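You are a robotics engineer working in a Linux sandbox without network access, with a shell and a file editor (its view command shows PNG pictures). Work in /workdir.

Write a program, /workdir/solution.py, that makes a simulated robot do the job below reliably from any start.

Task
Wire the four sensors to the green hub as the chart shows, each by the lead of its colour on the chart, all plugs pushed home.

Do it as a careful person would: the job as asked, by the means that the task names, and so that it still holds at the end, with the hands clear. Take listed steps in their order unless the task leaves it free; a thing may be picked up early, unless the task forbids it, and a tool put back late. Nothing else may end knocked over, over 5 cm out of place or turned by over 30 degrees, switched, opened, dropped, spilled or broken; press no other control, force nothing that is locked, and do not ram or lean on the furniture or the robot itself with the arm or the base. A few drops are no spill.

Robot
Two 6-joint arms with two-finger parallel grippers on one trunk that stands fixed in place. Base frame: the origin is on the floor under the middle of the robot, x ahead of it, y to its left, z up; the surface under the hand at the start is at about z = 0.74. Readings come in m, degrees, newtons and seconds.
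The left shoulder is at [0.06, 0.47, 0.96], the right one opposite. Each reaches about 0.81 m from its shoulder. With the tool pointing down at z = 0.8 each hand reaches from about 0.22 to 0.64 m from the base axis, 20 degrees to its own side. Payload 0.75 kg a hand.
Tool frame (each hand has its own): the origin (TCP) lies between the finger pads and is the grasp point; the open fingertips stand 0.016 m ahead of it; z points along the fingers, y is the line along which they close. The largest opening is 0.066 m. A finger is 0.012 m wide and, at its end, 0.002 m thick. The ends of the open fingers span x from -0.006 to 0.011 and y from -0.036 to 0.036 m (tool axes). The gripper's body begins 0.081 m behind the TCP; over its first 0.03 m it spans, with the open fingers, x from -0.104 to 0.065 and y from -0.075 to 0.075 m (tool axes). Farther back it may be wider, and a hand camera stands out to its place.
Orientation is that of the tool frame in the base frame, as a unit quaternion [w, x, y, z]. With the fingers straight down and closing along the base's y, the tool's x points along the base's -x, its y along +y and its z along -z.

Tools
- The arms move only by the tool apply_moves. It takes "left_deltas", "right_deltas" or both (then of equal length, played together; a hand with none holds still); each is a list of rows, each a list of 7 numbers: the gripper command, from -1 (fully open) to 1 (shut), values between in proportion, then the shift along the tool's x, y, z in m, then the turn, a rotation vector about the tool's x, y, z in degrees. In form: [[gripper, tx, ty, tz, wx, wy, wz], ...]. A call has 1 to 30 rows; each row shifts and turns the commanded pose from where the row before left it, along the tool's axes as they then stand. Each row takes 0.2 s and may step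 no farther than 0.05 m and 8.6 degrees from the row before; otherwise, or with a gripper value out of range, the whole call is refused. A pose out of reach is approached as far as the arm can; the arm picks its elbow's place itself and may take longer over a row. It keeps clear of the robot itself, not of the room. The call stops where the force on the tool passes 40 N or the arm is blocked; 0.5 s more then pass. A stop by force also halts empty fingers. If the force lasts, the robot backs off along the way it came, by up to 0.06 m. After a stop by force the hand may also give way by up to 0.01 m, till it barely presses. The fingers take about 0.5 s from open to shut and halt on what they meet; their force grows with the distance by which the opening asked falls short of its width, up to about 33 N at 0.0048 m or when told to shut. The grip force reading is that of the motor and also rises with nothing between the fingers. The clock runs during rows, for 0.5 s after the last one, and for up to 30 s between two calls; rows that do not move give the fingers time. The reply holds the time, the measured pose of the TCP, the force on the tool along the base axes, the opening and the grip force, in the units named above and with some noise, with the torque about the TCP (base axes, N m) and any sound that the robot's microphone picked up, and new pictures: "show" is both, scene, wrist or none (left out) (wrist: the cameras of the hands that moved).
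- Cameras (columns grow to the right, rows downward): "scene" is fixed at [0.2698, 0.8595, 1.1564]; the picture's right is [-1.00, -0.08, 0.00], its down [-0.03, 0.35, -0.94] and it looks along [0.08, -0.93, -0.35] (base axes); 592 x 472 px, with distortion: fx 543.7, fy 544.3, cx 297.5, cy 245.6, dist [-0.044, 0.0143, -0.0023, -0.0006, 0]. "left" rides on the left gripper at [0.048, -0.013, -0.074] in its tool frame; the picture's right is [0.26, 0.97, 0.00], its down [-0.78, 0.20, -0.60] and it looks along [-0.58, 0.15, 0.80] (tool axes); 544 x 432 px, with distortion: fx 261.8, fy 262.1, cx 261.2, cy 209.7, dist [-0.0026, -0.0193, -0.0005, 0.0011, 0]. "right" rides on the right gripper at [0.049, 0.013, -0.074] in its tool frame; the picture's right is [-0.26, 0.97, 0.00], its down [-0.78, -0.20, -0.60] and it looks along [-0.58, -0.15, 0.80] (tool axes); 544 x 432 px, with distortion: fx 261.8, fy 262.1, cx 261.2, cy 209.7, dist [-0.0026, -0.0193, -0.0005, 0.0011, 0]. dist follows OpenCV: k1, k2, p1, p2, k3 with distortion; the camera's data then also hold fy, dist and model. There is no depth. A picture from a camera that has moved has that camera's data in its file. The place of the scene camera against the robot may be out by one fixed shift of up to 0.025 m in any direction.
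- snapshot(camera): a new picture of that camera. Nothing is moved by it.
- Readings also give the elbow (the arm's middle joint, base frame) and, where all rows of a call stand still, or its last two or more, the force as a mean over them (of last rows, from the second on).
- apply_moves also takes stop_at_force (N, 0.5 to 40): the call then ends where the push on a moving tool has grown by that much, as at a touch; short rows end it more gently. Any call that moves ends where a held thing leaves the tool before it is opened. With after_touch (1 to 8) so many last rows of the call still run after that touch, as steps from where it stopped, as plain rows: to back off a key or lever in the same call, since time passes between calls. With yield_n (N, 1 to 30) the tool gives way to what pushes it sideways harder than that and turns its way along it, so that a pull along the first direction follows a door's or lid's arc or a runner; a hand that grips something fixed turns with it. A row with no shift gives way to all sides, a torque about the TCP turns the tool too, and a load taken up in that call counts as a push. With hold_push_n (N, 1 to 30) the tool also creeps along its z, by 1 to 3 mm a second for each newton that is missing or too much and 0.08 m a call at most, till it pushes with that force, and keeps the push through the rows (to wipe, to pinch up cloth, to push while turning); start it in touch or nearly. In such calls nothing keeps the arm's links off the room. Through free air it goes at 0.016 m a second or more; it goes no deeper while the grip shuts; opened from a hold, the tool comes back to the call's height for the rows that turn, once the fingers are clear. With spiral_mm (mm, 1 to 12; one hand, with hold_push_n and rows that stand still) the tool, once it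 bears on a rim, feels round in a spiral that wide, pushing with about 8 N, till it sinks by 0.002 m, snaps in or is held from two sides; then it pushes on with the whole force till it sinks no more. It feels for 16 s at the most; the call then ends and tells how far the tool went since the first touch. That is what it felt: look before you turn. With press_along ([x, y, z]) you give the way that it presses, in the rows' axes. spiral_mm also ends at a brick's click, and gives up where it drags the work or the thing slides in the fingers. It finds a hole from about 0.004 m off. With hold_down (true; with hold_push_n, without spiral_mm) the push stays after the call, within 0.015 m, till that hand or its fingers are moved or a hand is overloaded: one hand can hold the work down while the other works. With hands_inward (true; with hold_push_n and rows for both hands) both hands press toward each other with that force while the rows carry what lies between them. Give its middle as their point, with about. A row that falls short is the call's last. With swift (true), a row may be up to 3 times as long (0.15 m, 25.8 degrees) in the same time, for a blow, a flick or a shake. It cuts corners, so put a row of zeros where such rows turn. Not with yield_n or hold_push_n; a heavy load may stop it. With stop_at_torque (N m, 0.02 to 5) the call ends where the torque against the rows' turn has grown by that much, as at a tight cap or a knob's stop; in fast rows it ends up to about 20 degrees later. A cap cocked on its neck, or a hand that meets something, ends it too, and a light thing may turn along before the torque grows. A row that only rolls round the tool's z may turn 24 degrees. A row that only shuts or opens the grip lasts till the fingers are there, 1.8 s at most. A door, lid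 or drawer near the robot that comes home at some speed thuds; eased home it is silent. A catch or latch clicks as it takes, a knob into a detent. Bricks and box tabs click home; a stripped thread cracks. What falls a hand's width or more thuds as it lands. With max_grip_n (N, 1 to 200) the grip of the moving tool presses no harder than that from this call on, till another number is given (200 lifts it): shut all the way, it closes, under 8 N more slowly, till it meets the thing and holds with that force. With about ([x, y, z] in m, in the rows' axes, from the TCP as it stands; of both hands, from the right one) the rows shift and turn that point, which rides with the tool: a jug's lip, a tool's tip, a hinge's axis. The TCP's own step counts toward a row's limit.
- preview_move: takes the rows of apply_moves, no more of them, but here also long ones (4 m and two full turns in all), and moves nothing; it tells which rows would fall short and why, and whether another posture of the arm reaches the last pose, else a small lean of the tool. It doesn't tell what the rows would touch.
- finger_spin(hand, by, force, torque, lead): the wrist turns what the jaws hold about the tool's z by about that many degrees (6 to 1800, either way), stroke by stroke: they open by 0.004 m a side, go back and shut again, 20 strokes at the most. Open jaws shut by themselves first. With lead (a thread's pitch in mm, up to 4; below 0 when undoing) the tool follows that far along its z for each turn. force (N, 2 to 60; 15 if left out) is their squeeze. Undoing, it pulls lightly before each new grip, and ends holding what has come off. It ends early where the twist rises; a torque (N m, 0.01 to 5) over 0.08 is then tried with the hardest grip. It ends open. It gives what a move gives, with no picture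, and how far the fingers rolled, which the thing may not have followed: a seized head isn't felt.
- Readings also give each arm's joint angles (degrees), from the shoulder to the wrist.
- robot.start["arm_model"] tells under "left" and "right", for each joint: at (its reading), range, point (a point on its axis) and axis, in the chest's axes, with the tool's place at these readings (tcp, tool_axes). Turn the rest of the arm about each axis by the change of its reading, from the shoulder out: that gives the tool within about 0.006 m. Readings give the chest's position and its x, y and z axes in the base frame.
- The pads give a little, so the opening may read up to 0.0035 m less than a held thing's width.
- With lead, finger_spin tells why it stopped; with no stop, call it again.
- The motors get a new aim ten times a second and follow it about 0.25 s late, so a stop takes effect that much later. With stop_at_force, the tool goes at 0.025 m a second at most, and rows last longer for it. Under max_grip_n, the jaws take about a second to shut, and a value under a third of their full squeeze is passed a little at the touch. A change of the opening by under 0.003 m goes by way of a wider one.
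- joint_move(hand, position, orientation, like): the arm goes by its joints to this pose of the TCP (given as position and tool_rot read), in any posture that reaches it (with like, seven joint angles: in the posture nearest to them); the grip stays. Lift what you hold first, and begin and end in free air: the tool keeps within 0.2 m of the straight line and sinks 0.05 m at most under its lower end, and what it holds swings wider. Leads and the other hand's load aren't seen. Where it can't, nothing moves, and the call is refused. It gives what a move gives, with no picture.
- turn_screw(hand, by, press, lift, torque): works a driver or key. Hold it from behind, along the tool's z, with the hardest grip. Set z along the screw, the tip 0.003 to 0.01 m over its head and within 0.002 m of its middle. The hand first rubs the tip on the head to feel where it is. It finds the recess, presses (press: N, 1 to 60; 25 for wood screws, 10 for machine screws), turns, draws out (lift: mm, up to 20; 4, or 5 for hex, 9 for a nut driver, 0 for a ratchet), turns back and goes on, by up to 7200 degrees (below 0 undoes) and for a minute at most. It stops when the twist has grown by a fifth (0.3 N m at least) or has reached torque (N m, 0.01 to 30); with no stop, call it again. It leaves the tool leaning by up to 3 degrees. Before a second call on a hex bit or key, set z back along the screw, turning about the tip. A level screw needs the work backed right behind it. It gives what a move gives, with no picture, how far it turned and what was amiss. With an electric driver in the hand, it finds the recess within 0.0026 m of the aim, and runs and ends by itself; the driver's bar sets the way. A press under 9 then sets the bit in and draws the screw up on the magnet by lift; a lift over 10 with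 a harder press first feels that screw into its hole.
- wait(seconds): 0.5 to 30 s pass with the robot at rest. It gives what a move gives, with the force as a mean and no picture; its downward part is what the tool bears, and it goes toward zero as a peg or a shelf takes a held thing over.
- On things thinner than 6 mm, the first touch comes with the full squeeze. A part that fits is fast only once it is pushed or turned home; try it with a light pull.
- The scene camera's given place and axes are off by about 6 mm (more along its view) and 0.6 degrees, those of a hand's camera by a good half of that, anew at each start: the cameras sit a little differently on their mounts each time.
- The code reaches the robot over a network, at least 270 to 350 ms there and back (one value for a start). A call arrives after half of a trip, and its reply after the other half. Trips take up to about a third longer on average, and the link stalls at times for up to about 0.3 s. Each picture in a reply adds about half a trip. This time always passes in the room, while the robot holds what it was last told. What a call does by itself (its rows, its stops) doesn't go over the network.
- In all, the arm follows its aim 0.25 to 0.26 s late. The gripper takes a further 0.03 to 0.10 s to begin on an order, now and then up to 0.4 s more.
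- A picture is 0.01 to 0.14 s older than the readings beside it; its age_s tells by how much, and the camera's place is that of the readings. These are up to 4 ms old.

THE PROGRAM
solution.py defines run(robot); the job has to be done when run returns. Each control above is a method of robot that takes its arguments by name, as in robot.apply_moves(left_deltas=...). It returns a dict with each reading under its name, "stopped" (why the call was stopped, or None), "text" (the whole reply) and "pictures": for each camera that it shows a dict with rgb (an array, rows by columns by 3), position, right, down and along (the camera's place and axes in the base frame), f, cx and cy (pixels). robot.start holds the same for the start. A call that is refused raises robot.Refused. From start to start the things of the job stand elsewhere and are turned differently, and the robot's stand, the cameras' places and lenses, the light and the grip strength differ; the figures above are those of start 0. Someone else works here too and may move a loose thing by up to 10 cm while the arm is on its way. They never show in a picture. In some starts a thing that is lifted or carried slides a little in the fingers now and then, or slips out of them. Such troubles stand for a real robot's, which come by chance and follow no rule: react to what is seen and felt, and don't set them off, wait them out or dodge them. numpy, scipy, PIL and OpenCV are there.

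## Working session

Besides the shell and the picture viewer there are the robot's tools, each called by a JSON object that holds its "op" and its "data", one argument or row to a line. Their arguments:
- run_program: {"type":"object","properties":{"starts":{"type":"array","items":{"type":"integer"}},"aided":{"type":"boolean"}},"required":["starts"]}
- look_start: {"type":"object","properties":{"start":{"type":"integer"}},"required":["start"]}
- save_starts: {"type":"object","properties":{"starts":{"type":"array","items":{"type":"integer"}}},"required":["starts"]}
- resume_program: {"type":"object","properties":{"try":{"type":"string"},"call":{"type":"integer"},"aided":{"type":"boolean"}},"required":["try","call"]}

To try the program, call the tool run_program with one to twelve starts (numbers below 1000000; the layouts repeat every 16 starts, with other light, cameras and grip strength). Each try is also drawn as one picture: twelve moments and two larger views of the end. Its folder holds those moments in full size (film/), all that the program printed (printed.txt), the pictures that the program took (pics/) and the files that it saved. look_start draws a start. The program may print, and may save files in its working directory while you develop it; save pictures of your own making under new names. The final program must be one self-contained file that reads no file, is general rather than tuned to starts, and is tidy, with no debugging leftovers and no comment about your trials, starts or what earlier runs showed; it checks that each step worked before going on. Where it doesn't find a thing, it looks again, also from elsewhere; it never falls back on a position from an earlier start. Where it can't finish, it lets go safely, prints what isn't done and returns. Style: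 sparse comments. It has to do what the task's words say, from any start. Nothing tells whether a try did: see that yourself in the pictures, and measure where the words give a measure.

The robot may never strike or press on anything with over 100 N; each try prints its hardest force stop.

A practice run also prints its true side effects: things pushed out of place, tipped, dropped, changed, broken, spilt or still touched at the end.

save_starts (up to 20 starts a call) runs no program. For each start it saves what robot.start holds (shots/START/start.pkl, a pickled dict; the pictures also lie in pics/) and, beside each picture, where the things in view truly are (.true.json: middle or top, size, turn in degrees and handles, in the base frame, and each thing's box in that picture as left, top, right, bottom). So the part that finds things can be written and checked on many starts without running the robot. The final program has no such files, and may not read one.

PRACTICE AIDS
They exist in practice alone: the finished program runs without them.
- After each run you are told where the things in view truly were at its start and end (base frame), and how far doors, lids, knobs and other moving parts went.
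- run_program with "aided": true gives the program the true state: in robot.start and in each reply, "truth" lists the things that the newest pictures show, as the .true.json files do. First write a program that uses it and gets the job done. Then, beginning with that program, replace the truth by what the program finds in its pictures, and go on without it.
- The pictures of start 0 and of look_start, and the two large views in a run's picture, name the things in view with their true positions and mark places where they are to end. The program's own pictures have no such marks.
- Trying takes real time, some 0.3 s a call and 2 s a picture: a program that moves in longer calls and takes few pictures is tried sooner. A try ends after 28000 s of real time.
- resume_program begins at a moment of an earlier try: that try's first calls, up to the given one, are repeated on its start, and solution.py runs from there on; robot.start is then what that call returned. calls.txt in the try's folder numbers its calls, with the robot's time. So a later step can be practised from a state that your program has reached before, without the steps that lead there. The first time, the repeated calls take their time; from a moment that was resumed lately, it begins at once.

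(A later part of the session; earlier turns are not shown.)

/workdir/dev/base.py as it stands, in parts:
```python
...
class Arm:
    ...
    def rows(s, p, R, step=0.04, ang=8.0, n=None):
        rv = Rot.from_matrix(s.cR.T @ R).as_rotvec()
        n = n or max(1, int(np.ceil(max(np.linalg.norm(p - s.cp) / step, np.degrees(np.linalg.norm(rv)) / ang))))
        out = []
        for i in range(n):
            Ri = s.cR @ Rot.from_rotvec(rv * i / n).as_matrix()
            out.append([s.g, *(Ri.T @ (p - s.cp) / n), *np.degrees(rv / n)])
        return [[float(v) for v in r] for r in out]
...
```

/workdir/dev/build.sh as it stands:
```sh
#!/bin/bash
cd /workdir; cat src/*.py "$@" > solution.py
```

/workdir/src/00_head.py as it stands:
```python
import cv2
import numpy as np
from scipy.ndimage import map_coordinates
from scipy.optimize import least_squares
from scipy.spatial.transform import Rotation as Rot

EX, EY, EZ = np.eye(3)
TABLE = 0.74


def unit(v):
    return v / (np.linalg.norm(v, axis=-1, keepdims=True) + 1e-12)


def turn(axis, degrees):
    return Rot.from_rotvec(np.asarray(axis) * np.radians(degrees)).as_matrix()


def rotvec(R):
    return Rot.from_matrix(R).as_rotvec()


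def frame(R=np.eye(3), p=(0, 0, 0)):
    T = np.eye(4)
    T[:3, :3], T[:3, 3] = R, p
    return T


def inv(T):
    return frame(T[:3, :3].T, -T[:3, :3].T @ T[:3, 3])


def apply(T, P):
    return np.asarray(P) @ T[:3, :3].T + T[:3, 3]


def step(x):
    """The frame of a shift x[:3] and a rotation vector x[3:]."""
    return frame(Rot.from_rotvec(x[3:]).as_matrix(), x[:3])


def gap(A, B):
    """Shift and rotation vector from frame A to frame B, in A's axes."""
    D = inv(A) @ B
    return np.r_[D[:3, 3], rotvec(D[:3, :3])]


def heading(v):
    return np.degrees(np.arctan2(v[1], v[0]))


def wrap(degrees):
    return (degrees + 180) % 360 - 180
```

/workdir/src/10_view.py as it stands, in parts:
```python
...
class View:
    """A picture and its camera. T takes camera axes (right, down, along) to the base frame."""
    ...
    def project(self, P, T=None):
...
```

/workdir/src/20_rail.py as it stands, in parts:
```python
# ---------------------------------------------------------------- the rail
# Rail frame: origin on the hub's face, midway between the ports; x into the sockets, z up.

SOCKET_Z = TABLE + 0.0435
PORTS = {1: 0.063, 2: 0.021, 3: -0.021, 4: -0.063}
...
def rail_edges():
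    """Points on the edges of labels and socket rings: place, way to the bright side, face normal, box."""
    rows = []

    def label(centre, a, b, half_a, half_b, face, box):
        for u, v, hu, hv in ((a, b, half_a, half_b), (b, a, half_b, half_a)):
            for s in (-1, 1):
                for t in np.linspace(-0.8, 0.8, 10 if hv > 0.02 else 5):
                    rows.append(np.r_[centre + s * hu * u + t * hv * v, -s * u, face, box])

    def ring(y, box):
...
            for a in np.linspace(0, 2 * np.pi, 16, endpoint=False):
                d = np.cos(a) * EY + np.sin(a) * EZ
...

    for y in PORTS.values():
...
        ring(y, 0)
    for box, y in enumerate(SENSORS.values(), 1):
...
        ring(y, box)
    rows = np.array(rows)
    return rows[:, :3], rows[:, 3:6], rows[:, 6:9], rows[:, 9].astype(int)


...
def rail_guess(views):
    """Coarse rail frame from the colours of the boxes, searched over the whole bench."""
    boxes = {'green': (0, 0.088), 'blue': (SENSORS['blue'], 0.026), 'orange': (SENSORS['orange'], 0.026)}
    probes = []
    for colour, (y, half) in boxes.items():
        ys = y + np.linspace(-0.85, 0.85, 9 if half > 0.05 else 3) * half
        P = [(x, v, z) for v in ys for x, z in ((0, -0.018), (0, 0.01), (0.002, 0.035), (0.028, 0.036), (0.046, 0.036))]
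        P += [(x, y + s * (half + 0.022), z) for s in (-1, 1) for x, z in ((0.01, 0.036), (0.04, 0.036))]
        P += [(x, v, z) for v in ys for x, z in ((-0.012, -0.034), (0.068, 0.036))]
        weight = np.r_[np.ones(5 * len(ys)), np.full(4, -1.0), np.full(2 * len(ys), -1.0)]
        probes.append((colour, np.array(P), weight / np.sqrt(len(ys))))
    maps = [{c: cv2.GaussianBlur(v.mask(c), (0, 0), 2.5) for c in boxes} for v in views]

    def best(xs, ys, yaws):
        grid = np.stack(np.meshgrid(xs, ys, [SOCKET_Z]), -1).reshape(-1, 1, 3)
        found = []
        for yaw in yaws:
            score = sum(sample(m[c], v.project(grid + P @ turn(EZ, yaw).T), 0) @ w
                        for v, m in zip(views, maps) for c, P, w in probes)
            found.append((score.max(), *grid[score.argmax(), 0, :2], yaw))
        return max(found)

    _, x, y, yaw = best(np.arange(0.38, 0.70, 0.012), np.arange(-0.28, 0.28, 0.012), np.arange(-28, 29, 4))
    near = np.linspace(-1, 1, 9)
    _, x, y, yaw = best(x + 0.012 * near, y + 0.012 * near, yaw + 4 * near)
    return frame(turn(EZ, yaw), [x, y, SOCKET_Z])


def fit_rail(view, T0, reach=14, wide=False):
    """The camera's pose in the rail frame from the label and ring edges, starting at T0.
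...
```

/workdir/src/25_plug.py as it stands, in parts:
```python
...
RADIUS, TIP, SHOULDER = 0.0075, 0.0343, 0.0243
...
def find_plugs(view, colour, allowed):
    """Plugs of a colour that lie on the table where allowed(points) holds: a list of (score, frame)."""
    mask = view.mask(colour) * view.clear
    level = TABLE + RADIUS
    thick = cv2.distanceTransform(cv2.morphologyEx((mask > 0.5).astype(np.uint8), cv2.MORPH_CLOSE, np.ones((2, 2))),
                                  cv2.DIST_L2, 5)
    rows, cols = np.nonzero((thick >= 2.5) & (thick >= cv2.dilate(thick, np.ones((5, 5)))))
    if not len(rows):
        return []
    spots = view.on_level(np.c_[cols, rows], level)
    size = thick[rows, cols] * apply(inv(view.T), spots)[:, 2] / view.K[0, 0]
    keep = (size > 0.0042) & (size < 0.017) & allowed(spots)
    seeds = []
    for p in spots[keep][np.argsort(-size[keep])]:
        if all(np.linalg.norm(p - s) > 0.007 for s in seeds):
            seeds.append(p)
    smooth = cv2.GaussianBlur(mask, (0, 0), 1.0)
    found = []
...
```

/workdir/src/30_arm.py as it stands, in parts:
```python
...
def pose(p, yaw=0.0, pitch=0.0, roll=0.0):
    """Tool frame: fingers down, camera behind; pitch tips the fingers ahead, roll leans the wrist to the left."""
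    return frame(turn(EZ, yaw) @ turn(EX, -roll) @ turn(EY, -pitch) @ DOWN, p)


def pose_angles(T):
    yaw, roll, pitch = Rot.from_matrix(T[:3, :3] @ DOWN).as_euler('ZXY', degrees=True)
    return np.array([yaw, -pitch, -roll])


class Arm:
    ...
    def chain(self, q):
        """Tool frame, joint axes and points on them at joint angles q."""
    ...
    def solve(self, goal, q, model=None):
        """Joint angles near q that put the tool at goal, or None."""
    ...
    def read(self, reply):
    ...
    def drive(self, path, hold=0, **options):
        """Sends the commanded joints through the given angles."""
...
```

View /workdir/out/a.png

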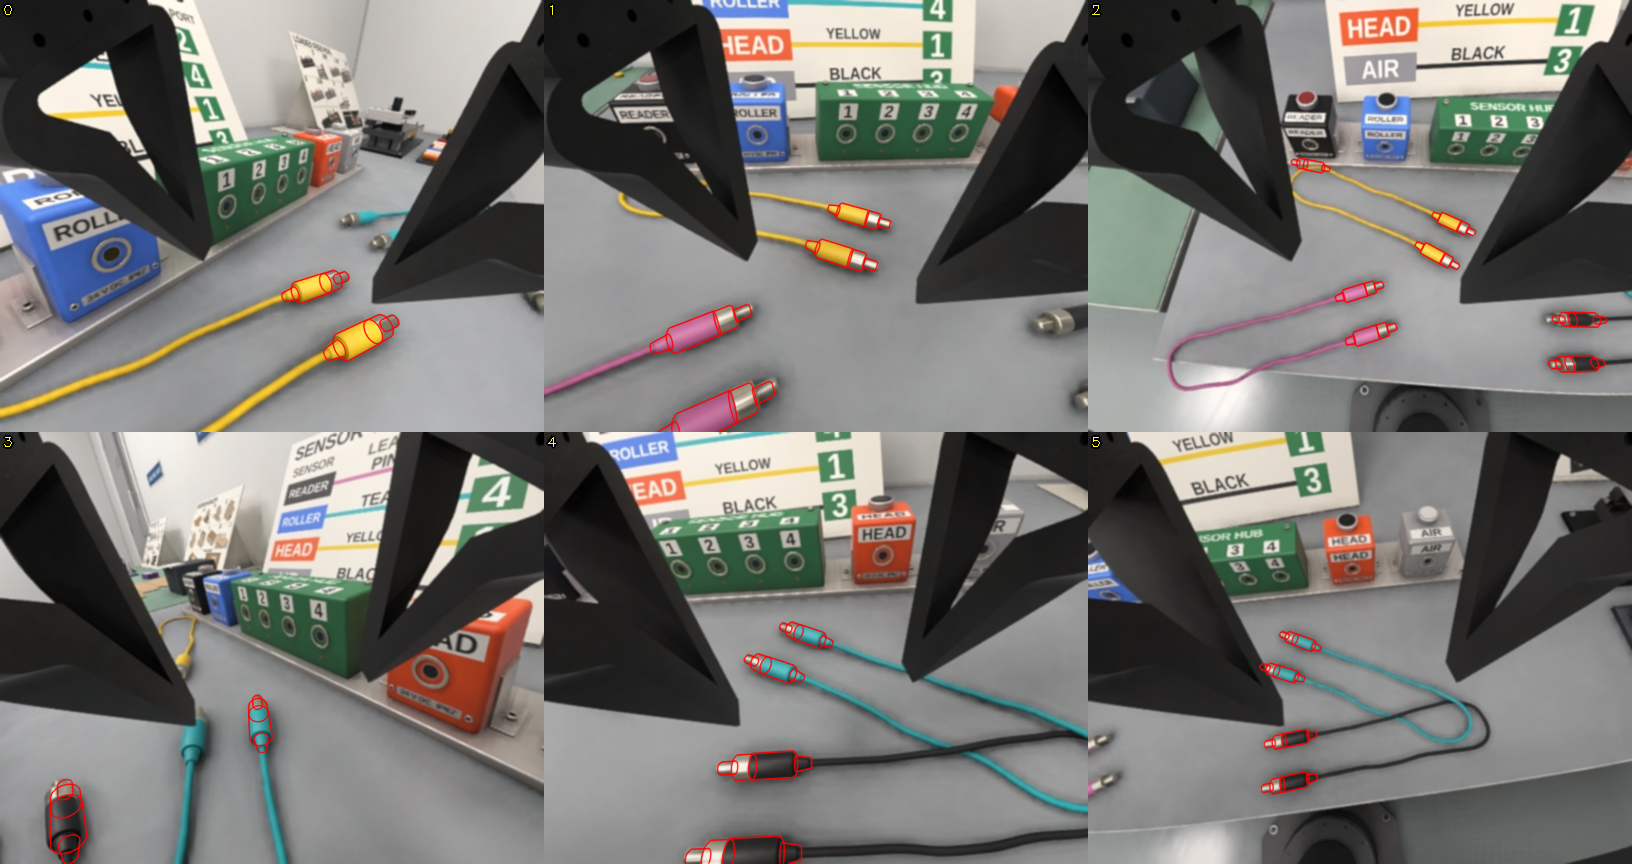

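```bash
cd /workdir; python3 - <<'E'
import re
s=open('src/00_head.py').read(); s=s.replace("TABLE = 0.74\n","TABLE_Z = 0.74\n"); open('src/00_head.py','w').write(s)
s=open('src/25_plug.py').read(); s=s.replace("    level = TABLE + RADIUS\n","").replace("np.c_[cols, rows], level)","np.c_[cols, rows], RADIUS)"); open('src/25_plug.py','w').write(s)
s=open('src/20_rail.py').read()
s=s.replace("# Rail frame: origin on the hub's face, midway between the ports; x into the sockets, z up.","# The bench frame lies on the table under the middle of the hub's face: x into the sockets, z up.")
s=s.replace("SOCKET_Z = TABLE + 0.0435","SOCKET_Z = 0.0435")
s=s.replace("return rows[:, :3], rows[:, 3:6]","return rows[:, :3] + SOCKET_Z * EZ, rows[:, 3:6]")
s=s.replace("np.meshgrid(xs, ys, [SOCKET_Z])","np.meshgrid(xs, ys, [TABLE_Z + SOCKET_Z])").replace("[x, y, SOCKET_Z])","[x, y, TABLE_Z])")
open('src/20_rail.py','w').write(s)
E
cat > src/35_hand.py <<'E'

class Hand(Arm):
    """An arm that knows where its tool truly is on the bench, from what its camera has seen of the rail."""

    # joint zeros, camera mount (shift, turn), base on the bench (x, y, z, yaw)
    SPREAD = np.r_[0.01, 0.006, 0.008, 0.04, 0.04, 0.05, [0.003] * 3, [0.006] * 3, 0.02, 0.02, 0.004, 0.04]
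    SCATTER = np.r_[[0.001] * 3, [0.005] * 3]

    def __init__(self, robot, side, bench):
        super().__init__(robot, side)
        self.base0 = inv(bench)
        self.sights = []
        self.lag = np.array([-self.LAG_DOWN, self.LAG_UP])
        self.adopt(np.zeros(len(self.SPREAD)))

    def adopt(self, x):
        self.errors = x
        self.zeros = np.degrees(x[:6])
        self.eye = self.mount @ step(x[6:12])
        self.base = step(np.r_[x[12:15], 0, 0, x[15]]) @ self.base0
        self.local = np.eye(4)

    def true_chain(self, q):
        T, axes, points = self.chain(q + self.zeros)
        B = self.local @ self.base
        return B @ T, axes @ B[:3, :3].T, apply(B, points)

    def tool(self):
        return self.true_chain(self.q)[0]

    def joints(self, T, q=None):
        return self.solve(T, self.q if q is None else q, self.true_chain)

    def learn(self, q, T, info):
        weight = np.linalg.inv(np.linalg.inv(info + np.eye(6)) + np.diag(self.SCATTER ** 2))
        self.sights = self.sights[:12] + self.sights[12:][-15:] + [(q, inv(T), np.linalg.cholesky(weight).T)]

        def misfit(x):
            self.adopt(x)
            D = np.array([Ti @ self.base @ self.chain(q + self.zeros)[0] @ self.eye for q, Ti, _ in self.sights])
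            d = np.c_[D[:, :3, 3], rotvec(D[:, :3, :3])]
            return np.r_[np.concatenate([s[2] @ e for s, e in zip(self.sights, d)]), x / self.SPREAD]

        self.adopt(least_squares(misfit, self.errors, x_scale=self.SPREAD, loss='soft_l1', f_scale=2, max_nfev=6).x)

    def see(self, learn=True):
        """The newest picture of this hand, placed on the bench by the rail where it shows."""
        pictures = self.reply.get('pictures') or {}
        if self.side not in pictures:
            self.drive([], hold=1, show='wrist')
        view = View(self.reply['pictures'][self.side])
        q = self.solve(view.T @ inv(self.mount), self.q)
        if q is not None and np.abs(q - self.q).max() < 1:
            self.q = q
        rough = len(self.sights) < 2
        fit = fit_rail(view, self.tool() @ self.eye, 36 if rough else 14, rough)
        view.anchored = fit is not None and len(fit[2]) >= (100 if rough else 45)
        self.local = np.eye(4)
        if view.anchored:
            T, info, view.edges = fit
            if learn:
                self.learn(self.q, T, info)
            guess = self.tool() @ self.eye
            T = guess @ step(np.linalg.solve(info + np.diag(1 / self.SCATTER ** 2), info @ gap(guess, T)))
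            self.local = T @ inv(guess)
        view.T = self.tool() @ self.eye
        view.clear = finger_free(view, inv(self.eye), self.width)
        return view

    def route(self, T, q=None):
        """Joint angles along the straight way to T, or None where the arm can't follow it."""
        q = self.q if q is None else q
        T0 = self.true_chain(q)[0]
        a0, a1 = pose_angles(T0), pose_angles(T)
        for a in (a0, a1):
            a[0] = wrap(a[0] + 45 * self.sign) - 45 * self.sign
        shift = T[:3, 3] - T0[:3, 3]
        n = int(max(np.linalg.norm(shift) / 0.03, np.abs(a1 - a0).max() / 6)) + 1
        path = []
        for k in range(1, n + 1):
            q = self.joints(pose(T0[:3, 3] + shift * k / n, *(a0 + (a1 - a0) * k / n)), q)
            if q is None or self.room(q) < 0:
                return None
            path.append(q)
        return path

    def room(self, q):
        """Degrees left before a joint's end or a stretched elbow or wrist."""
        return min((q - self.low).min() - 6, (self.high - q).min() - 6, q[2] - 20, q[4] - 6)

    def follow(self, path, hold=1, free=True, **options):
        """Drives the joints through path, commanding each as far ahead as it trails."""
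        q0, lead, way, orders = self.q, self.cmd - self.q, np.zeros(6), []
        for q in path:
            d = q - q0
            way = np.where(np.abs(d) > 0.04, np.sign(d), way)
            lead = np.where(way > 0, self.lag[1], np.where(way < 0, self.lag[0], lead))
            orders.append(q + lead)
            q0 = q
        before = self.q
        self.drive(orders, hold, **options)
        if free:
            last = path[-2] if len(path) > 1 else before
            for j in np.flatnonzero((self.q - last) * way > 0.25):
                side = int(way[j] > 0)
                usual = (-self.LAG_DOWN, self.LAG_UP)[side][j]
                self.lag[side, j] += 0.5 * (np.clip(self.cmd[j] - self.q[j], usual - 0.7, usual + 0.7) - self.lag[side, j])

    def go(self, T, **options):
        path = self.route(T)
        if path is None:
            raise Trouble(f'the {self.side} hand cannot reach {T[:3, 3].round(3)}')
        self.follow(path, **options)


class Trouble(Exception):
    """A step that did not work."""


def finger_free(view, tool, width):
    """1 where the picture is not covered by the gripper; tool is the tool frame in camera axes."""
    clear = np.ones((view.h, view.w), np.float32)
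    for s in (-1, 1):
        P = np.array([(x, s * (width / 2 + y), z) for xs, ys, z in FINGER for x in xs for y in ys])
        uv = view.project(apply(tool, P), np.eye(4))
        cv2.fillConvexPoly(clear, cv2.convexHull(np.round(uv).astype(np.int32)), 0)
    return clear


FINGER = (((-0.006, 0.006), (-0.001, 0.004), 0.017), ((-0.022, 0.022), (-0.001, 0.03), -0.04),
          ((-0.03, 0.022), (-0.001, 0.04), -0.075))

E
cat > dev/rec.py <<'E'

import pickle as _pickle
class Recorder:
    def __init__(s, robot):
        s.robot, s.start, s.Refused, s.log = robot, robot.start, robot.Refused, []
    def __getattr__(s, name):
        f = getattr(s.robot, name)
        def call(**kw):
            r = f(**kw); s.log.append((name, kw, r)); return r
        return call
    def save(s):
        _pickle.dump((s.start, s.log), open('log.pkl', 'wb'))
E
cat > /tmp/main.py <<'E'
np.set_printoptions(precision=1, suppress=True, linewidth=150)
def run(robot):
    robot = Recorder(robot); views = []
    try: main(robot, views)
    finally:
        robot.save(); _pickle.dump(views, open('views.pkl', 'wb'))
def main(robot, views):
    G = rail_guess([View(p) for p in robot.start['pictures'].values()])
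    L, R = Hand(robot, 'left', G), Hand(robot, 'right', G)
    def rep(h, T, tag):
        e = gap(T, h.tool()); print(tag, 'err', (h.tool()[:3,3]-T[:3,3])*1e3, np.degrees(e[3:]), 'F', h.force, 'w', h.width, 'cmd-q', h.cmd-h.q, h.reply['stopped'], [l for l in h.reply['text'].split('\n') if 'sound' in l or 'hear' in l])
    def look(h, tag):
        v = h.see(); views.append(dict(tag=tag, pic=h.reply['pictures'][h.side], T=v.T, eye=h.eye, width=h.width, truth=h.reply.get('truth'), q=h.q, side=h.side))
        print('   see', tag, v.anchored and len(v.edges), gap(v.T, inv(h.local)@v.T)[:3]*1e3); return v
    R.go(inv(G) @ pose([0.3, -0.33, 1.0]))
    h = L
    for p, a in (([-.12,.08,.18],(0,25,0)), ([-.09,.06,.10],(0,25,20)), ([-.11,.14,.10],(-65,20,0)), ([-.15,.06,.11],(30,5,0))):
        T = pose(p, *a); h.go(T, show='wrist'); rep(h, T, 'survey'); v = look(h, 'survey')
    ok = lambda P: (P[:,0] > -.35) & (P[:,0] < -.01)
    plugs = find_plugs(views and v, 'yellow', ok)
    print([(s, T[:3,3]*1e3) for s, T in plugs])
    plug = max(plugs, key=lambda f: f[1][0,3])[1]
    h.opening = 0.032
    def grip_pose(plug, up):
        T = pose(plug[:3,3], heading(plug[:,0]), 25)
        T[:3,3] -= T[:3,2]*0.009 + EZ*(plug[2,3]-RADIUS) - EZ*up
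        return T
    for up_ in (0.05, 0.022):
        T = grip_pose(plug, up_); h.go(T, show='wrist'); rep(h, T, 'hover'); v = look(h, 'hover')
        plugs = find_plugs(v, 'yellow', ok); print([(s, T[:3,3]*1e3) for s, T in plugs])
        plug = min(plugs, key=lambda f: np.linalg.norm(f[1][:3,3]-plug[:3,3]))[1]
    T = grip_pose(plug, 0.012); h.go(T); rep(h, T, 'low')
    for up_ in (0.004, 0.0, -0.004):
        T = grip_pose(plug, up_); h.go(T, free=False, show='both' if up_ < 0 else 'none'); rep(h, T, 'down')
    look(h, 'down')
    h.opening = 0.0; h.drive([], hold=4, show='wrist'); rep(h, T, 'shut'); look(h, 'shut')
    T = grip_pose(plug, 0.05); h.go(T, show='wrist'); rep(h, T, 'up'); look(h, 'up')
    held = inv(grip_pose(plug, 0.0)) @ plug
    for x in (-0.07, -0.05, -0.03, -0.015, -0.008):
        T = frame(turn(EX, -10), [x-TIP, PORTS[1], SOCKET_Z]) @ inv(held)
        h.go(T, show='both'); rep(h, T, 'front'); look(h, 'front')
        print([t for t in h.reply['truth'] if t['name'] == 'yellow plug'])
    _pickle.dump({k: v for k, v in h.__dict__.items() if k != 'robot'}, open('hand.pkl', 'wb'))
E
dev/build.sh dev/rec.py /tmp/main.py
```

```text
(no output)
```

{"op": "run_program", "data": {
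  "starts": [0],
  "aided": true
}}

```text
start 0: the program ran to its end; ended at 49 s after 18 calls; force stops 1, the hardest at 40 N; side effects: sw yellow lead b is still touched; picture: runs/006_start0/film.png
truly, at the start (base frame, m): pink lead middle [0.291, 0.34, 0.743]; pink plug middle [0.3, 0.204, 0.748], turned -167.0 degrees; pink plug middle [0.346, 0.216, 0.748], turned 26.0 degrees; teal lead middle [0.475, -0.114, 0.743]; teal plug middle [0.409, -0.006, 0.748], turned -143.0 degrees; teal plug middle [0.447, 0.023, 0.748], turned 38.0 degrees; yellow lead middle [0.375, 0.243, 0.743]; yellow plug middle [0.384, 0.107, 0.748], turned 16.0 degrees; yellow plug middle [0.43, 0.118, 0.748], turned 15.0 degrees; black lead middle [0.263, -0.176, 0.742]; black plug middle [0.305, -0.046, 0.747], turned -28.0 degrees; black plug middle [0.347, -0.069, 0.747], turned -28.0 degrees; trial cell middle [0.399, -0.454, 0.756], turned -90.0 degrees; wiring chart middle [0.748, -0.023, 0.873], turned -96.0 degrees
truly, at the end (base frame, m): pink lead middle [0.291, 0.34, 0.743]; pink plug middle [0.3, 0.204, 0.748], turned -167.0 degrees; pink plug middle [0.345, 0.215, 0.748], turned -166.0 degrees; teal lead middle [0.475, -0.114, 0.743]; teal plug middle [0.409, -0.006, 0.748], turned -143.0 degrees; teal plug middle [0.447, 0.023, 0.748], turned 38.0 degrees; yellow lead middle [0.377, 0.218, 0.754]; yellow plug middle [0.378, 0.083, 0.748], turned -169.0 degrees; yellow plug middle [0.487, 0.151, 0.79], turned 157.0 degrees; black lead middle [0.263, -0.176, 0.742]; black plug middle [0.305, -0.046, 0.747], turned -28.0 degrees; black plug middle [0.347, -0.069, 0.747], turned -28.0 degrees; trial cell middle [0.399, -0.454, 0.756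], turned -90.0 degrees; trial cell middle [0.399, -0.496, 0.756], turned -90.0 degrees; wiring chart middle [0.748, -0.023, 0.873], turned -96.0 degrees; round lot divider middle [0.399, -0.538, 0.756], turned -90.0 degrees
truly, parts that move: sliding gripper head slides from 0 (shut) to 149 (open) mm: 0 at the start, 0 to 0 on the way, 0 at the end
 passed its limit at 40 N (the readings are from after the stop); the commanded pose is now the measured one []
   see shut 63 [-0.3  0.1 -0. ]
up err [ 0.2 -0.1 12.8] [-0.2 -0.4  0.2] F [ 0.  -0.2 -9.4] w 0.0139 cmd-q [ 0.2  0.1 -0.6  0.  -0.9 -0.1] None []
   see up 119 [-0.3  0.   0.1]
front err [-0.2  0.8 10.7] [ 0.6 -0.   0.2] F [0.8 0.5 2.3] w 0.0134 cmd-q [ 0.4  2.4  0.1 -2.9 -0.6  3.3] None []
   see front 82 [-0.1 -0.1 -0.2]
[{'name': 'yellow plug', 'centre': [0.384, 0.106, 0.748], 'size': [0.015, 0.015, 0.057], 'yaw': -166.0, 'tilt': 90, 'foot_top_z': [0.74, 0.755]}, {'name': 'yellow plug', 'centre': [0.424, 0.155, 0.79], 'size': [0.015, 0.015, 0.057], 'yaw': 175.0, 'tilt': 91, 'foot_top_z': [0.782, 0.799]}]
front err [ 0.3 -1.1 14.9] [ 1.1 -0.3 -0.1] F [-9.   7.5  3.3] w 0.0134 cmd-q [ 0.1  2.8 -0.9 -2.7 -0.8  2.7] None []
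   see front 126 [-0.1 -0.2 -0.1]
[{'name': 'yellow plug', 'centre': [0.384, 0.105, 0.748], 'size': [0.015, 0.015, 0.057], 'yaw': -166.0, 'tilt': 90, 'foot_top_z': [0.739, 0.757]}, {'name': 'yellow plug', 'centre': [0.443, 0.152, 0.794], 'size': [0.015, 0.015, 0.057], 'yaw': 148.0, 'tilt': 91, 'foot_top_z': [0.786, 0.803]}]
front err [ 0.3 -1.3 13.1] [ 1.1 -0.4 -0.2] F [-9.2  8.4  2.7] w 0.0134 cmd-q [ 0.1  2.8 -1.2 -2.  -0.3  1.8] None []
   see front 173 [ 0.  -0.2 -0.1]
[{'name': 'yellow plug', 'centre': [0.383, 0.101, 0.748], 'size': [0.015, 0.015, 0.057], 'yaw': -165.0, 'tilt': 90, 'foot_top_z': [0.739, 0.757]}, {'name': 'yellow plug', 'centre': [0.464, 0.152, 0.793], 'size': [0.015, 0.015, 0.057], 'yaw': 152.0, 'tilt': 92, 'foot_top_z': [0.784, 0.801]}]
front err [ 1.6 -2.2 10.5] [ 1.1 -0.2 -0.3] F [-8.7  8.6  3. ] w 0.0134 cmd-q [ 0.3  2.3 -1.  -2.6 -0.3  2.3] None []
   see front 158 [ 0.2 -0.2 -0. ]
[{'name': 'yellow plug', 'centre': [0.381, 0.09, 0.748], 'size': [0.015, 0.015, 0.057], 'yaw': -167.0, 'tilt': 90, 'foot_top_z': [0.739, 0.757]}, {'name': 'yellow plug', 'centre': [0.48, 0.151, 0.79], 'size': [0.015, 0.015, 0.057], 'yaw': 148.0, 'tilt': 91, 'foot_top_z': [0.781, 0.798]}]
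front err [ 1.6 -2.6 10.9] [ 0.9 -0.6 -0.2] F [-9.7  9.1  3.2] w 0.0134 cmd-q [ 0.2  2.4 -1.  -1.8 -0.4  1.6] None []
   see front 141 [ 0.1  0.  -0.1]
[{'name': 'yellow plug', 'centre': [0.378, 0.083, 0.748], 'size': [0.015, 0.015, 0.057], 'yaw': -169.0, 'tilt': 90, 'foot_top_z': [0.739, 0.757]}, {'name': 'yellow plug', 'centre': [0.487, 0.151, 0.79], 'size': [0.015, 0.015, 0.057], 'yaw': 157.0, 'tilt': 92, 'foot_top_z': [0.781, 0.798]}]
```

```bash
cd /workdir && ls && ls src dev runs && cat src/00_head.py src/10_view.py src/20_rail.py
```

```text
dev
out
pics
runs
shots
solution.py
src
start0
dev:
base.py
build.sh
cal3.py
cal4.py
calib.py
calib2.py
cam.py
kin.py
lib.py
montage.py
rec.py

runs:
002_start0
003_start0
004_start0
005_start0
005_start1
005_start12
006_start0

src:
00_head.py
10_view.py
20_rail.py
25_plug.py
30_arm.py
35_hand.py
import cv2
import numpy as np
from scipy.ndimage import map_coordinates
from scipy.optimize import least_squares
from scipy.spatial.transform import Rotation as Rot

EX, EY, EZ = np.eye(3)
TABLE_Z = 0.74


def unit(v):
    return v / (np.linalg.norm(v, axis=-1, keepdims=True) + 1e-12)


def turn(axis, degrees):
    return Rot.from_rotvec(np.asarray(axis) * np.radians(degrees)).as_matrix()


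def rotvec(R):
    return Rot.from_matrix(R).as_rotvec()


def frame(R=np.eye(3), p=(0, 0, 0)):
    T = np.eye(4)
    T[:3, :3], T[:3, 3] = R, p
    return T


def inv(T):
    return frame(T[:3, :3].T, -T[:3, :3].T @ T[:3, 3])


def apply(T, P):
    return np.asarray(P) @ T[:3, :3].T + T[:3, 3]


def step(x):
    """The frame of a shift x[:3] and a rotation vector x[3:]."""
    return frame(Rot.from_rotvec(x[3:]).as_matrix(), x[:3])


def gap(A, B):
    """Shift and rotation vector from frame A to frame B, in A's axes."""
    D = inv(A) @ B
    return np.r_[D[:3, 3], rotvec(D[:3, :3])]


def heading(v):
    return np.degrees(np.arctan2(v[1], v[0]))


def wrap(degrees):
    return (degrees + 180) % 360 - 180


# ---------------------------------------------------------------- pictures

HUES = {'orange': (12, 15), 'yellow': (46, 13), 'green': (142, 22),
        'teal': (183, 15), 'blue': (221, 16), 'pink': (322, 24)}


class View:
    """A picture and its camera. T takes camera axes (right, down, along) to the base frame."""

    def __init__(self, pic):
        rgb = np.asarray(pic['rgb'], np.float32)
        self.h, self.w = rgb.shape[:2]
        axes = np.column_stack([pic['right'], pic['down'], pic['along']])
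        self.T = frame(Rot.from_matrix(axes).as_matrix(), pic['position'])
        self.K = np.array([[pic['f'], 0, pic['cx']], [0, pic.get('fy', pic['f']), pic['cy']], [0, 0, 1.0]])
        self.dist = np.array(pic.get('dist', np.zeros(5)), float)
        flat = rgb[::3, ::3].reshape(-1, 3)
        hi, lo = flat.max(1), flat.min(1)
        grey = flat[(hi > 70) & (hi < 245) & (hi - lo < 0.22 * hi)]
        if len(grey) > 200:
            rgb = rgb / np.median(grey / grey.mean(1, keepdims=True), axis=0).astype(np.float32)
        self.light = np.median(grey[:, 1]) if len(grey) > 200 else 130.0
        self.rgb = cv2.GaussianBlur(rgb, (0, 0), 0.7)
        self.lo, self.hi = self.rgb.min(2), self.rgb.max(2)
        hsv = cv2.cvtColor(self.rgb, cv2.COLOR_RGB2HSV)
        self.hue, self.sat = hsv[..., 0], hsv[..., 1]
        self.masks = {}

    def mask(self, colour):
        """How well each pixel fits a colour, from 0 to 1."""
        if colour not in self.masks:
            if colour == 'black':
                m = ramp(self.hi / np.clip(self.light, 100, 150), 0.66, 0.46) * ramp(self.hi - self.lo, 26, 16)
            elif colour == 'grey':
                m = ramp(self.hi, 50, 70) * ramp(self.sat, 0.3, 0.2)
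            else:
                hue, width = HUES[colour]
                m = (ramp(np.abs(wrap(self.hue - hue)), width + 5, width - 3)
                     * ramp(self.sat, 0.2, 0.36) * ramp(self.hi - self.lo, 12, 24))
            self.masks[colour] = m.astype(np.float32)
        return self.masks[colour]

    def project(self, P, T=None):
        T = self.T if T is None else T
        C = (np.asarray(P) - T[:3, 3]) @ T[:3, :3]
        z = np.maximum(C[..., 2], 1e-4)
        x, y = np.clip(C[..., 0] / z, -3, 3), np.clip(C[..., 1] / z, -3, 3)
        k1, k2, p1, p2, k3 = self.dist
        r2 = np.minimum(x * x + y * y, 2.2)
        g = 1 + r2 * (k1 + r2 * (k2 + r2 * k3))
        u = x * g + 2 * p1 * x * y + p2 * (r2 + 2 * x * x)
        v = y * g + p1 * (r2 + 2 * y * y) + 2 * p2 * x * y
        return np.stack([self.K[0, 0] * u + self.K[0, 2], self.K[1, 1] * v + self.K[1, 2]], -1)

    def rays(self, uv):
        n = cv2.undistortPoints(np.asarray(uv, float).reshape(-1, 1, 2), self.K, self.dist)[:, 0]
        return np.c_[n, np.ones(len(n))] @ self.T[:3, :3].T

    def on_level(self, uv, z):
        d = self.rays(uv)
        return self.T[:3, 3] + d * ((z - self.T[2, 3]) / np.minimum(d[:, 2], -1e-3))[:, None]

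    def inside(self, uv, margin=2):
        return ((uv >= margin) & (uv <= [self.w - 1 - margin, self.h - 1 - margin])).all(-1)


def ramp(x, zero, one):
    return np.clip((x - zero) / (one - zero), 0, 1)


def sample(image, uv, order=1):
    return map_coordinates(image, [uv[..., 1], uv[..., 0]], order=order, mode='constant')


# ---------------------------------------------------------------- the rail
# The bench frame lies on the table under the middle of the hub's face: x into the sockets, z up.

SOCKET_Z = 0.0435
PORTS = {1: 0.063, 2: 0.021, 3: -0.021, 4: -0.063}
SENSORS = {'black': 0.255, 'blue': 0.155, 'orange': -0.155, 'grey': -0.255}
HUB_TOP, SENSOR_TOP = 0.0362, 0.0342
BOX_COLOURS = ['green'] + list(SENSORS)


def rail_edges():
    """Points on the edges of labels and socket rings: place, way to the bright side, face normal, box."""
    rows = []

    def label(centre, a, b, half_a, half_b, face, box):
        for u, v, hu, hv in ((a, b, half_a, half_b), (b, a, half_b, half_a)):
            for s in (-1, 1):
                for t in np.linspace(-0.8, 0.8, 10 if hv > 0.02 else 5):
                    rows.append(np.r_[centre + s * hu * u + t * hv * v, -s * u, face, box])

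    def ring(y, box):
        for radius, s in ((0.0108, -1), (0.0081, 1)):
            for a in np.linspace(0, 2 * np.pi, 16, endpoint=False):
                d = np.cos(a) * EY + np.sin(a) * EZ
                rows.append(np.r_[[-0.001, y, 0] + radius * d, s * d, -EX, box])

    for y in PORTS.values():
        label(np.array([0, y, 0.0229]), EY, EZ, 0.0092, 0.0082, -EX, 0)
        label(np.array([0.0132, y, HUB_TOP]), EY, EX, 0.0092, 0.0096, EZ, 0)
        ring(y, 0)
    for box, y in enumerate(SENSORS.values(), 1):
        label(np.array([0, y, 0.0219]), EY, EZ, 0.0252, 0.0072, -EX, box)
        label(np.array([0.0133, y, SENSOR_TOP]), EY, EX, 0.0252, 0.0076, EZ, box)
        ring(y, box)
    rows = np.array(rows)
    return rows[:, :3] + SOCKET_Z * EZ, rows[:, 3:6], rows[:, 6:9], rows[:, 9].astype(int)


EDGE_P, EDGE_N, EDGE_FACE, EDGE_BOX = rail_edges()


def rail_guess(views):
    """Coarse rail frame from the colours of the boxes, searched over the whole bench."""
    boxes = {'green': (0, 0.088), 'blue': (SENSORS['blue'], 0.026), 'orange': (SENSORS['orange'], 0.026)}
    probes = []
    for colour, (y, half) in boxes.items():
        ys = y + np.linspace(-0.85, 0.85, 9 if half > 0.05 else 3) * half
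        P = [(x, v, z) for v in ys for x, z in ((0, -0.018), (0, 0.01), (0.002, 0.035), (0.028, 0.036), (0.046, 0.036))]
        P += [(x, y + s * (half + 0.022), z) for s in (-1, 1) for x, z in ((0.01, 0.036), (0.04, 0.036))]
        P += [(x, v, z) for v in ys for x, z in ((-0.012, -0.034), (0.068, 0.036))]
        weight = np.r_[np.ones(5 * len(ys)), np.full(4, -1.0), np.full(2 * len(ys), -1.0)]
        probes.append((colour, np.array(P), weight / np.sqrt(len(ys))))
    maps = [{c: cv2.GaussianBlur(v.mask(c), (0, 0), 2.5) for c in boxes} for v in views]

    def best(xs, ys, yaws):
        grid = np.stack(np.meshgrid(xs, ys, [TABLE_Z + SOCKET_Z]), -1).reshape(-1, 1, 3)
        found = []
        for yaw in yaws:
            score = sum(sample(m[c], v.project(grid + P @ turn(EZ, yaw).T), 0) @ w
                        for v, m in zip(views, maps) for c, P, w in probes)
            found.append((score.max(), *grid[score.argmax(), 0, :2], yaw))
        return max(found)

    _, x, y, yaw = best(np.arange(0.38, 0.70, 0.012), np.arange(-0.28, 0.28, 0.012), np.arange(-28, 29, 4))
    near = np.linspace(-1, 1, 9)
    _, x, y, yaw = best(x + 0.012 * near, y + 0.012 * near, yaw + 4 * near)
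    return frame(turn(EZ, yaw), [x, y, TABLE_Z])


def fit_rail(view, T0, reach=14, wide=False):
    """The camera's pose in the rail frame from the label and ring edges, starting at T0.

    Returns the pose, its information matrix (camera axes) and the edge points that fit; or None.
    """
    C = apply(inv(T0), EDGE_P)
    uv = view.project(EDGE_P, T0)
    facing = -(unit(EDGE_P - T0[:3, 3]) * EDGE_FACE).sum(1)
    seen = (C[:, 2] > 0.03) & view.inside(uv, -reach) & (facing > 0.25) & (facing > 1.5 * C[:, 2])
    if seen.sum() < 25:
        return None
    P, N, F, box, uv = EDGE_P[seen], EDGE_N[seen], EDGE_FACE[seen], EDGE_BOX[seen], uv[seen]
    n = unit(view.project(P + 1e-4 * np.cross(N, F), T0) - uv) @ [[0, 1], [-1, 0]]
    n *= np.sign(((view.project(P + 1e-4 * N, T0) - uv) * n).sum(1))[:, None]
    level = np.log(view.lo + 25)

    def strength(at, order=1, base=1.0):
        """Contrast across the edge at pixels (point, trial, 2), where its dark side has the box's colour."""
        m = base * n[:, None]
        rise = sample(level, at + m, order) - sample(level, at - m, order)
        for b, colour in enumerate(BOX_COLOURS):
            k = box == b
            rise[k] *= 0.15 + 0.85 * sample(view.mask(colour), at[k] - m[k] - n[k, None], 0)
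            rise[k] *= 2.0 if colour == 'grey' else 1
        return rise * view.inside(at, 3)

    shifts = np.stack(np.meshgrid(*[np.arange(-reach, reach + 1, 2.0)] * 2), -1).reshape(-1, 2)
    nearness = 1 - 0.15 * (shifts ** 2).sum(1) / reach ** 2
    middle, trials = uv[view.inside(uv, -reach)].mean(0), []
    for zoom in (0.92, 0.96, 1, 1.04, 1.08) if wide else (0.975, 1, 1.025):
        for roll in (-5, -2.5, 0, 2.5, 5) if wide else (-1.5, 0, 1.5):
            at = middle + zoom * (uv - middle) @ turn(EZ, roll)[:2, :2]
            score = np.clip(strength(at[:, None] + shifts, 0, 1.5) - 0.08, 0, 0.4).sum(0) * nearness
            trials.append((score.max(), at + shifts[score.argmax()]))

    def refine(at):
        prior = np.r_[[0.012] * 3, [0.05] * 3]
        x = np.zeros(6)
        for span in (4, 3, 3, 2, 1.5, 1.5):
            ts = np.arange(-span, span + 0.01, 0.5)
            g = strength(at[:, None] + n[:, None] * ts[:, None])
            k = np.argmax(np.minimum(g, 0.5) * (1 - 0.4 * (ts / span) ** 2), axis=1)
            e = at + n * ts[k, None]
            fine = np.arange(-1.5, 1.51, 0.25)
            line = e[:, None] + n[:, None] * fine[:, None]
            rise = sample(view.lo, line + 0.8 * n[:, None]) - sample(view.lo, line - 0.8 * n[:, None])
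            w = np.maximum(rise - 0.75 * rise.max(1, keepdims=True), 0) + 1e-9
            e = e + n * (w @ fine / w.sum(1))[:, None]
            ok = (g[np.arange(len(k)), k] > 0.12) & (rise[:, 1:-1].max(1) > rise[:, [0, -1]].max(1))
            if ok.sum() < 20:
                return 0, None
            x, info = robust_fit(lambda x: ((view.project(P[ok], T0 @ step(x)) - e[ok]) * n[ok]).sum(1),
                                 x, prior, span / 4)
            at = view.project(P, T0 @ step(x))
        ok &= np.abs(((at - e) * n).sum(1)) < 0.7
        return ok.sum(), (T0 @ step(x), info, np.flatnonzero(seen)[ok])

    trials.sort(key=lambda t: -t[0])
    return max((refine(at) for _, at in trials[:3 if wide else 2]), key=lambda r: r[0])[1]


def robust_fit(misfit, x, prior, scale, rounds=3):
    """Gauss-Newton on pixel misfits with Cauchy weights and a zero-mean prior. Gives x and its information."""
    for _ in range(rounds):
        r = misfit(x)
        J = np.stack([(misfit(x + d) - r) / 1e-3 for d in np.diag(1e-3 * prior)], 1)
        JW = J.T / (1 + (r / scale) ** 2) / (2 * scale) ** 2
        x = x - prior * np.linalg.solve(JW @ J + np.eye(len(x)), JW @ r + x / prior)
    return x, JW @ J / np.outer(prior, prior)
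```

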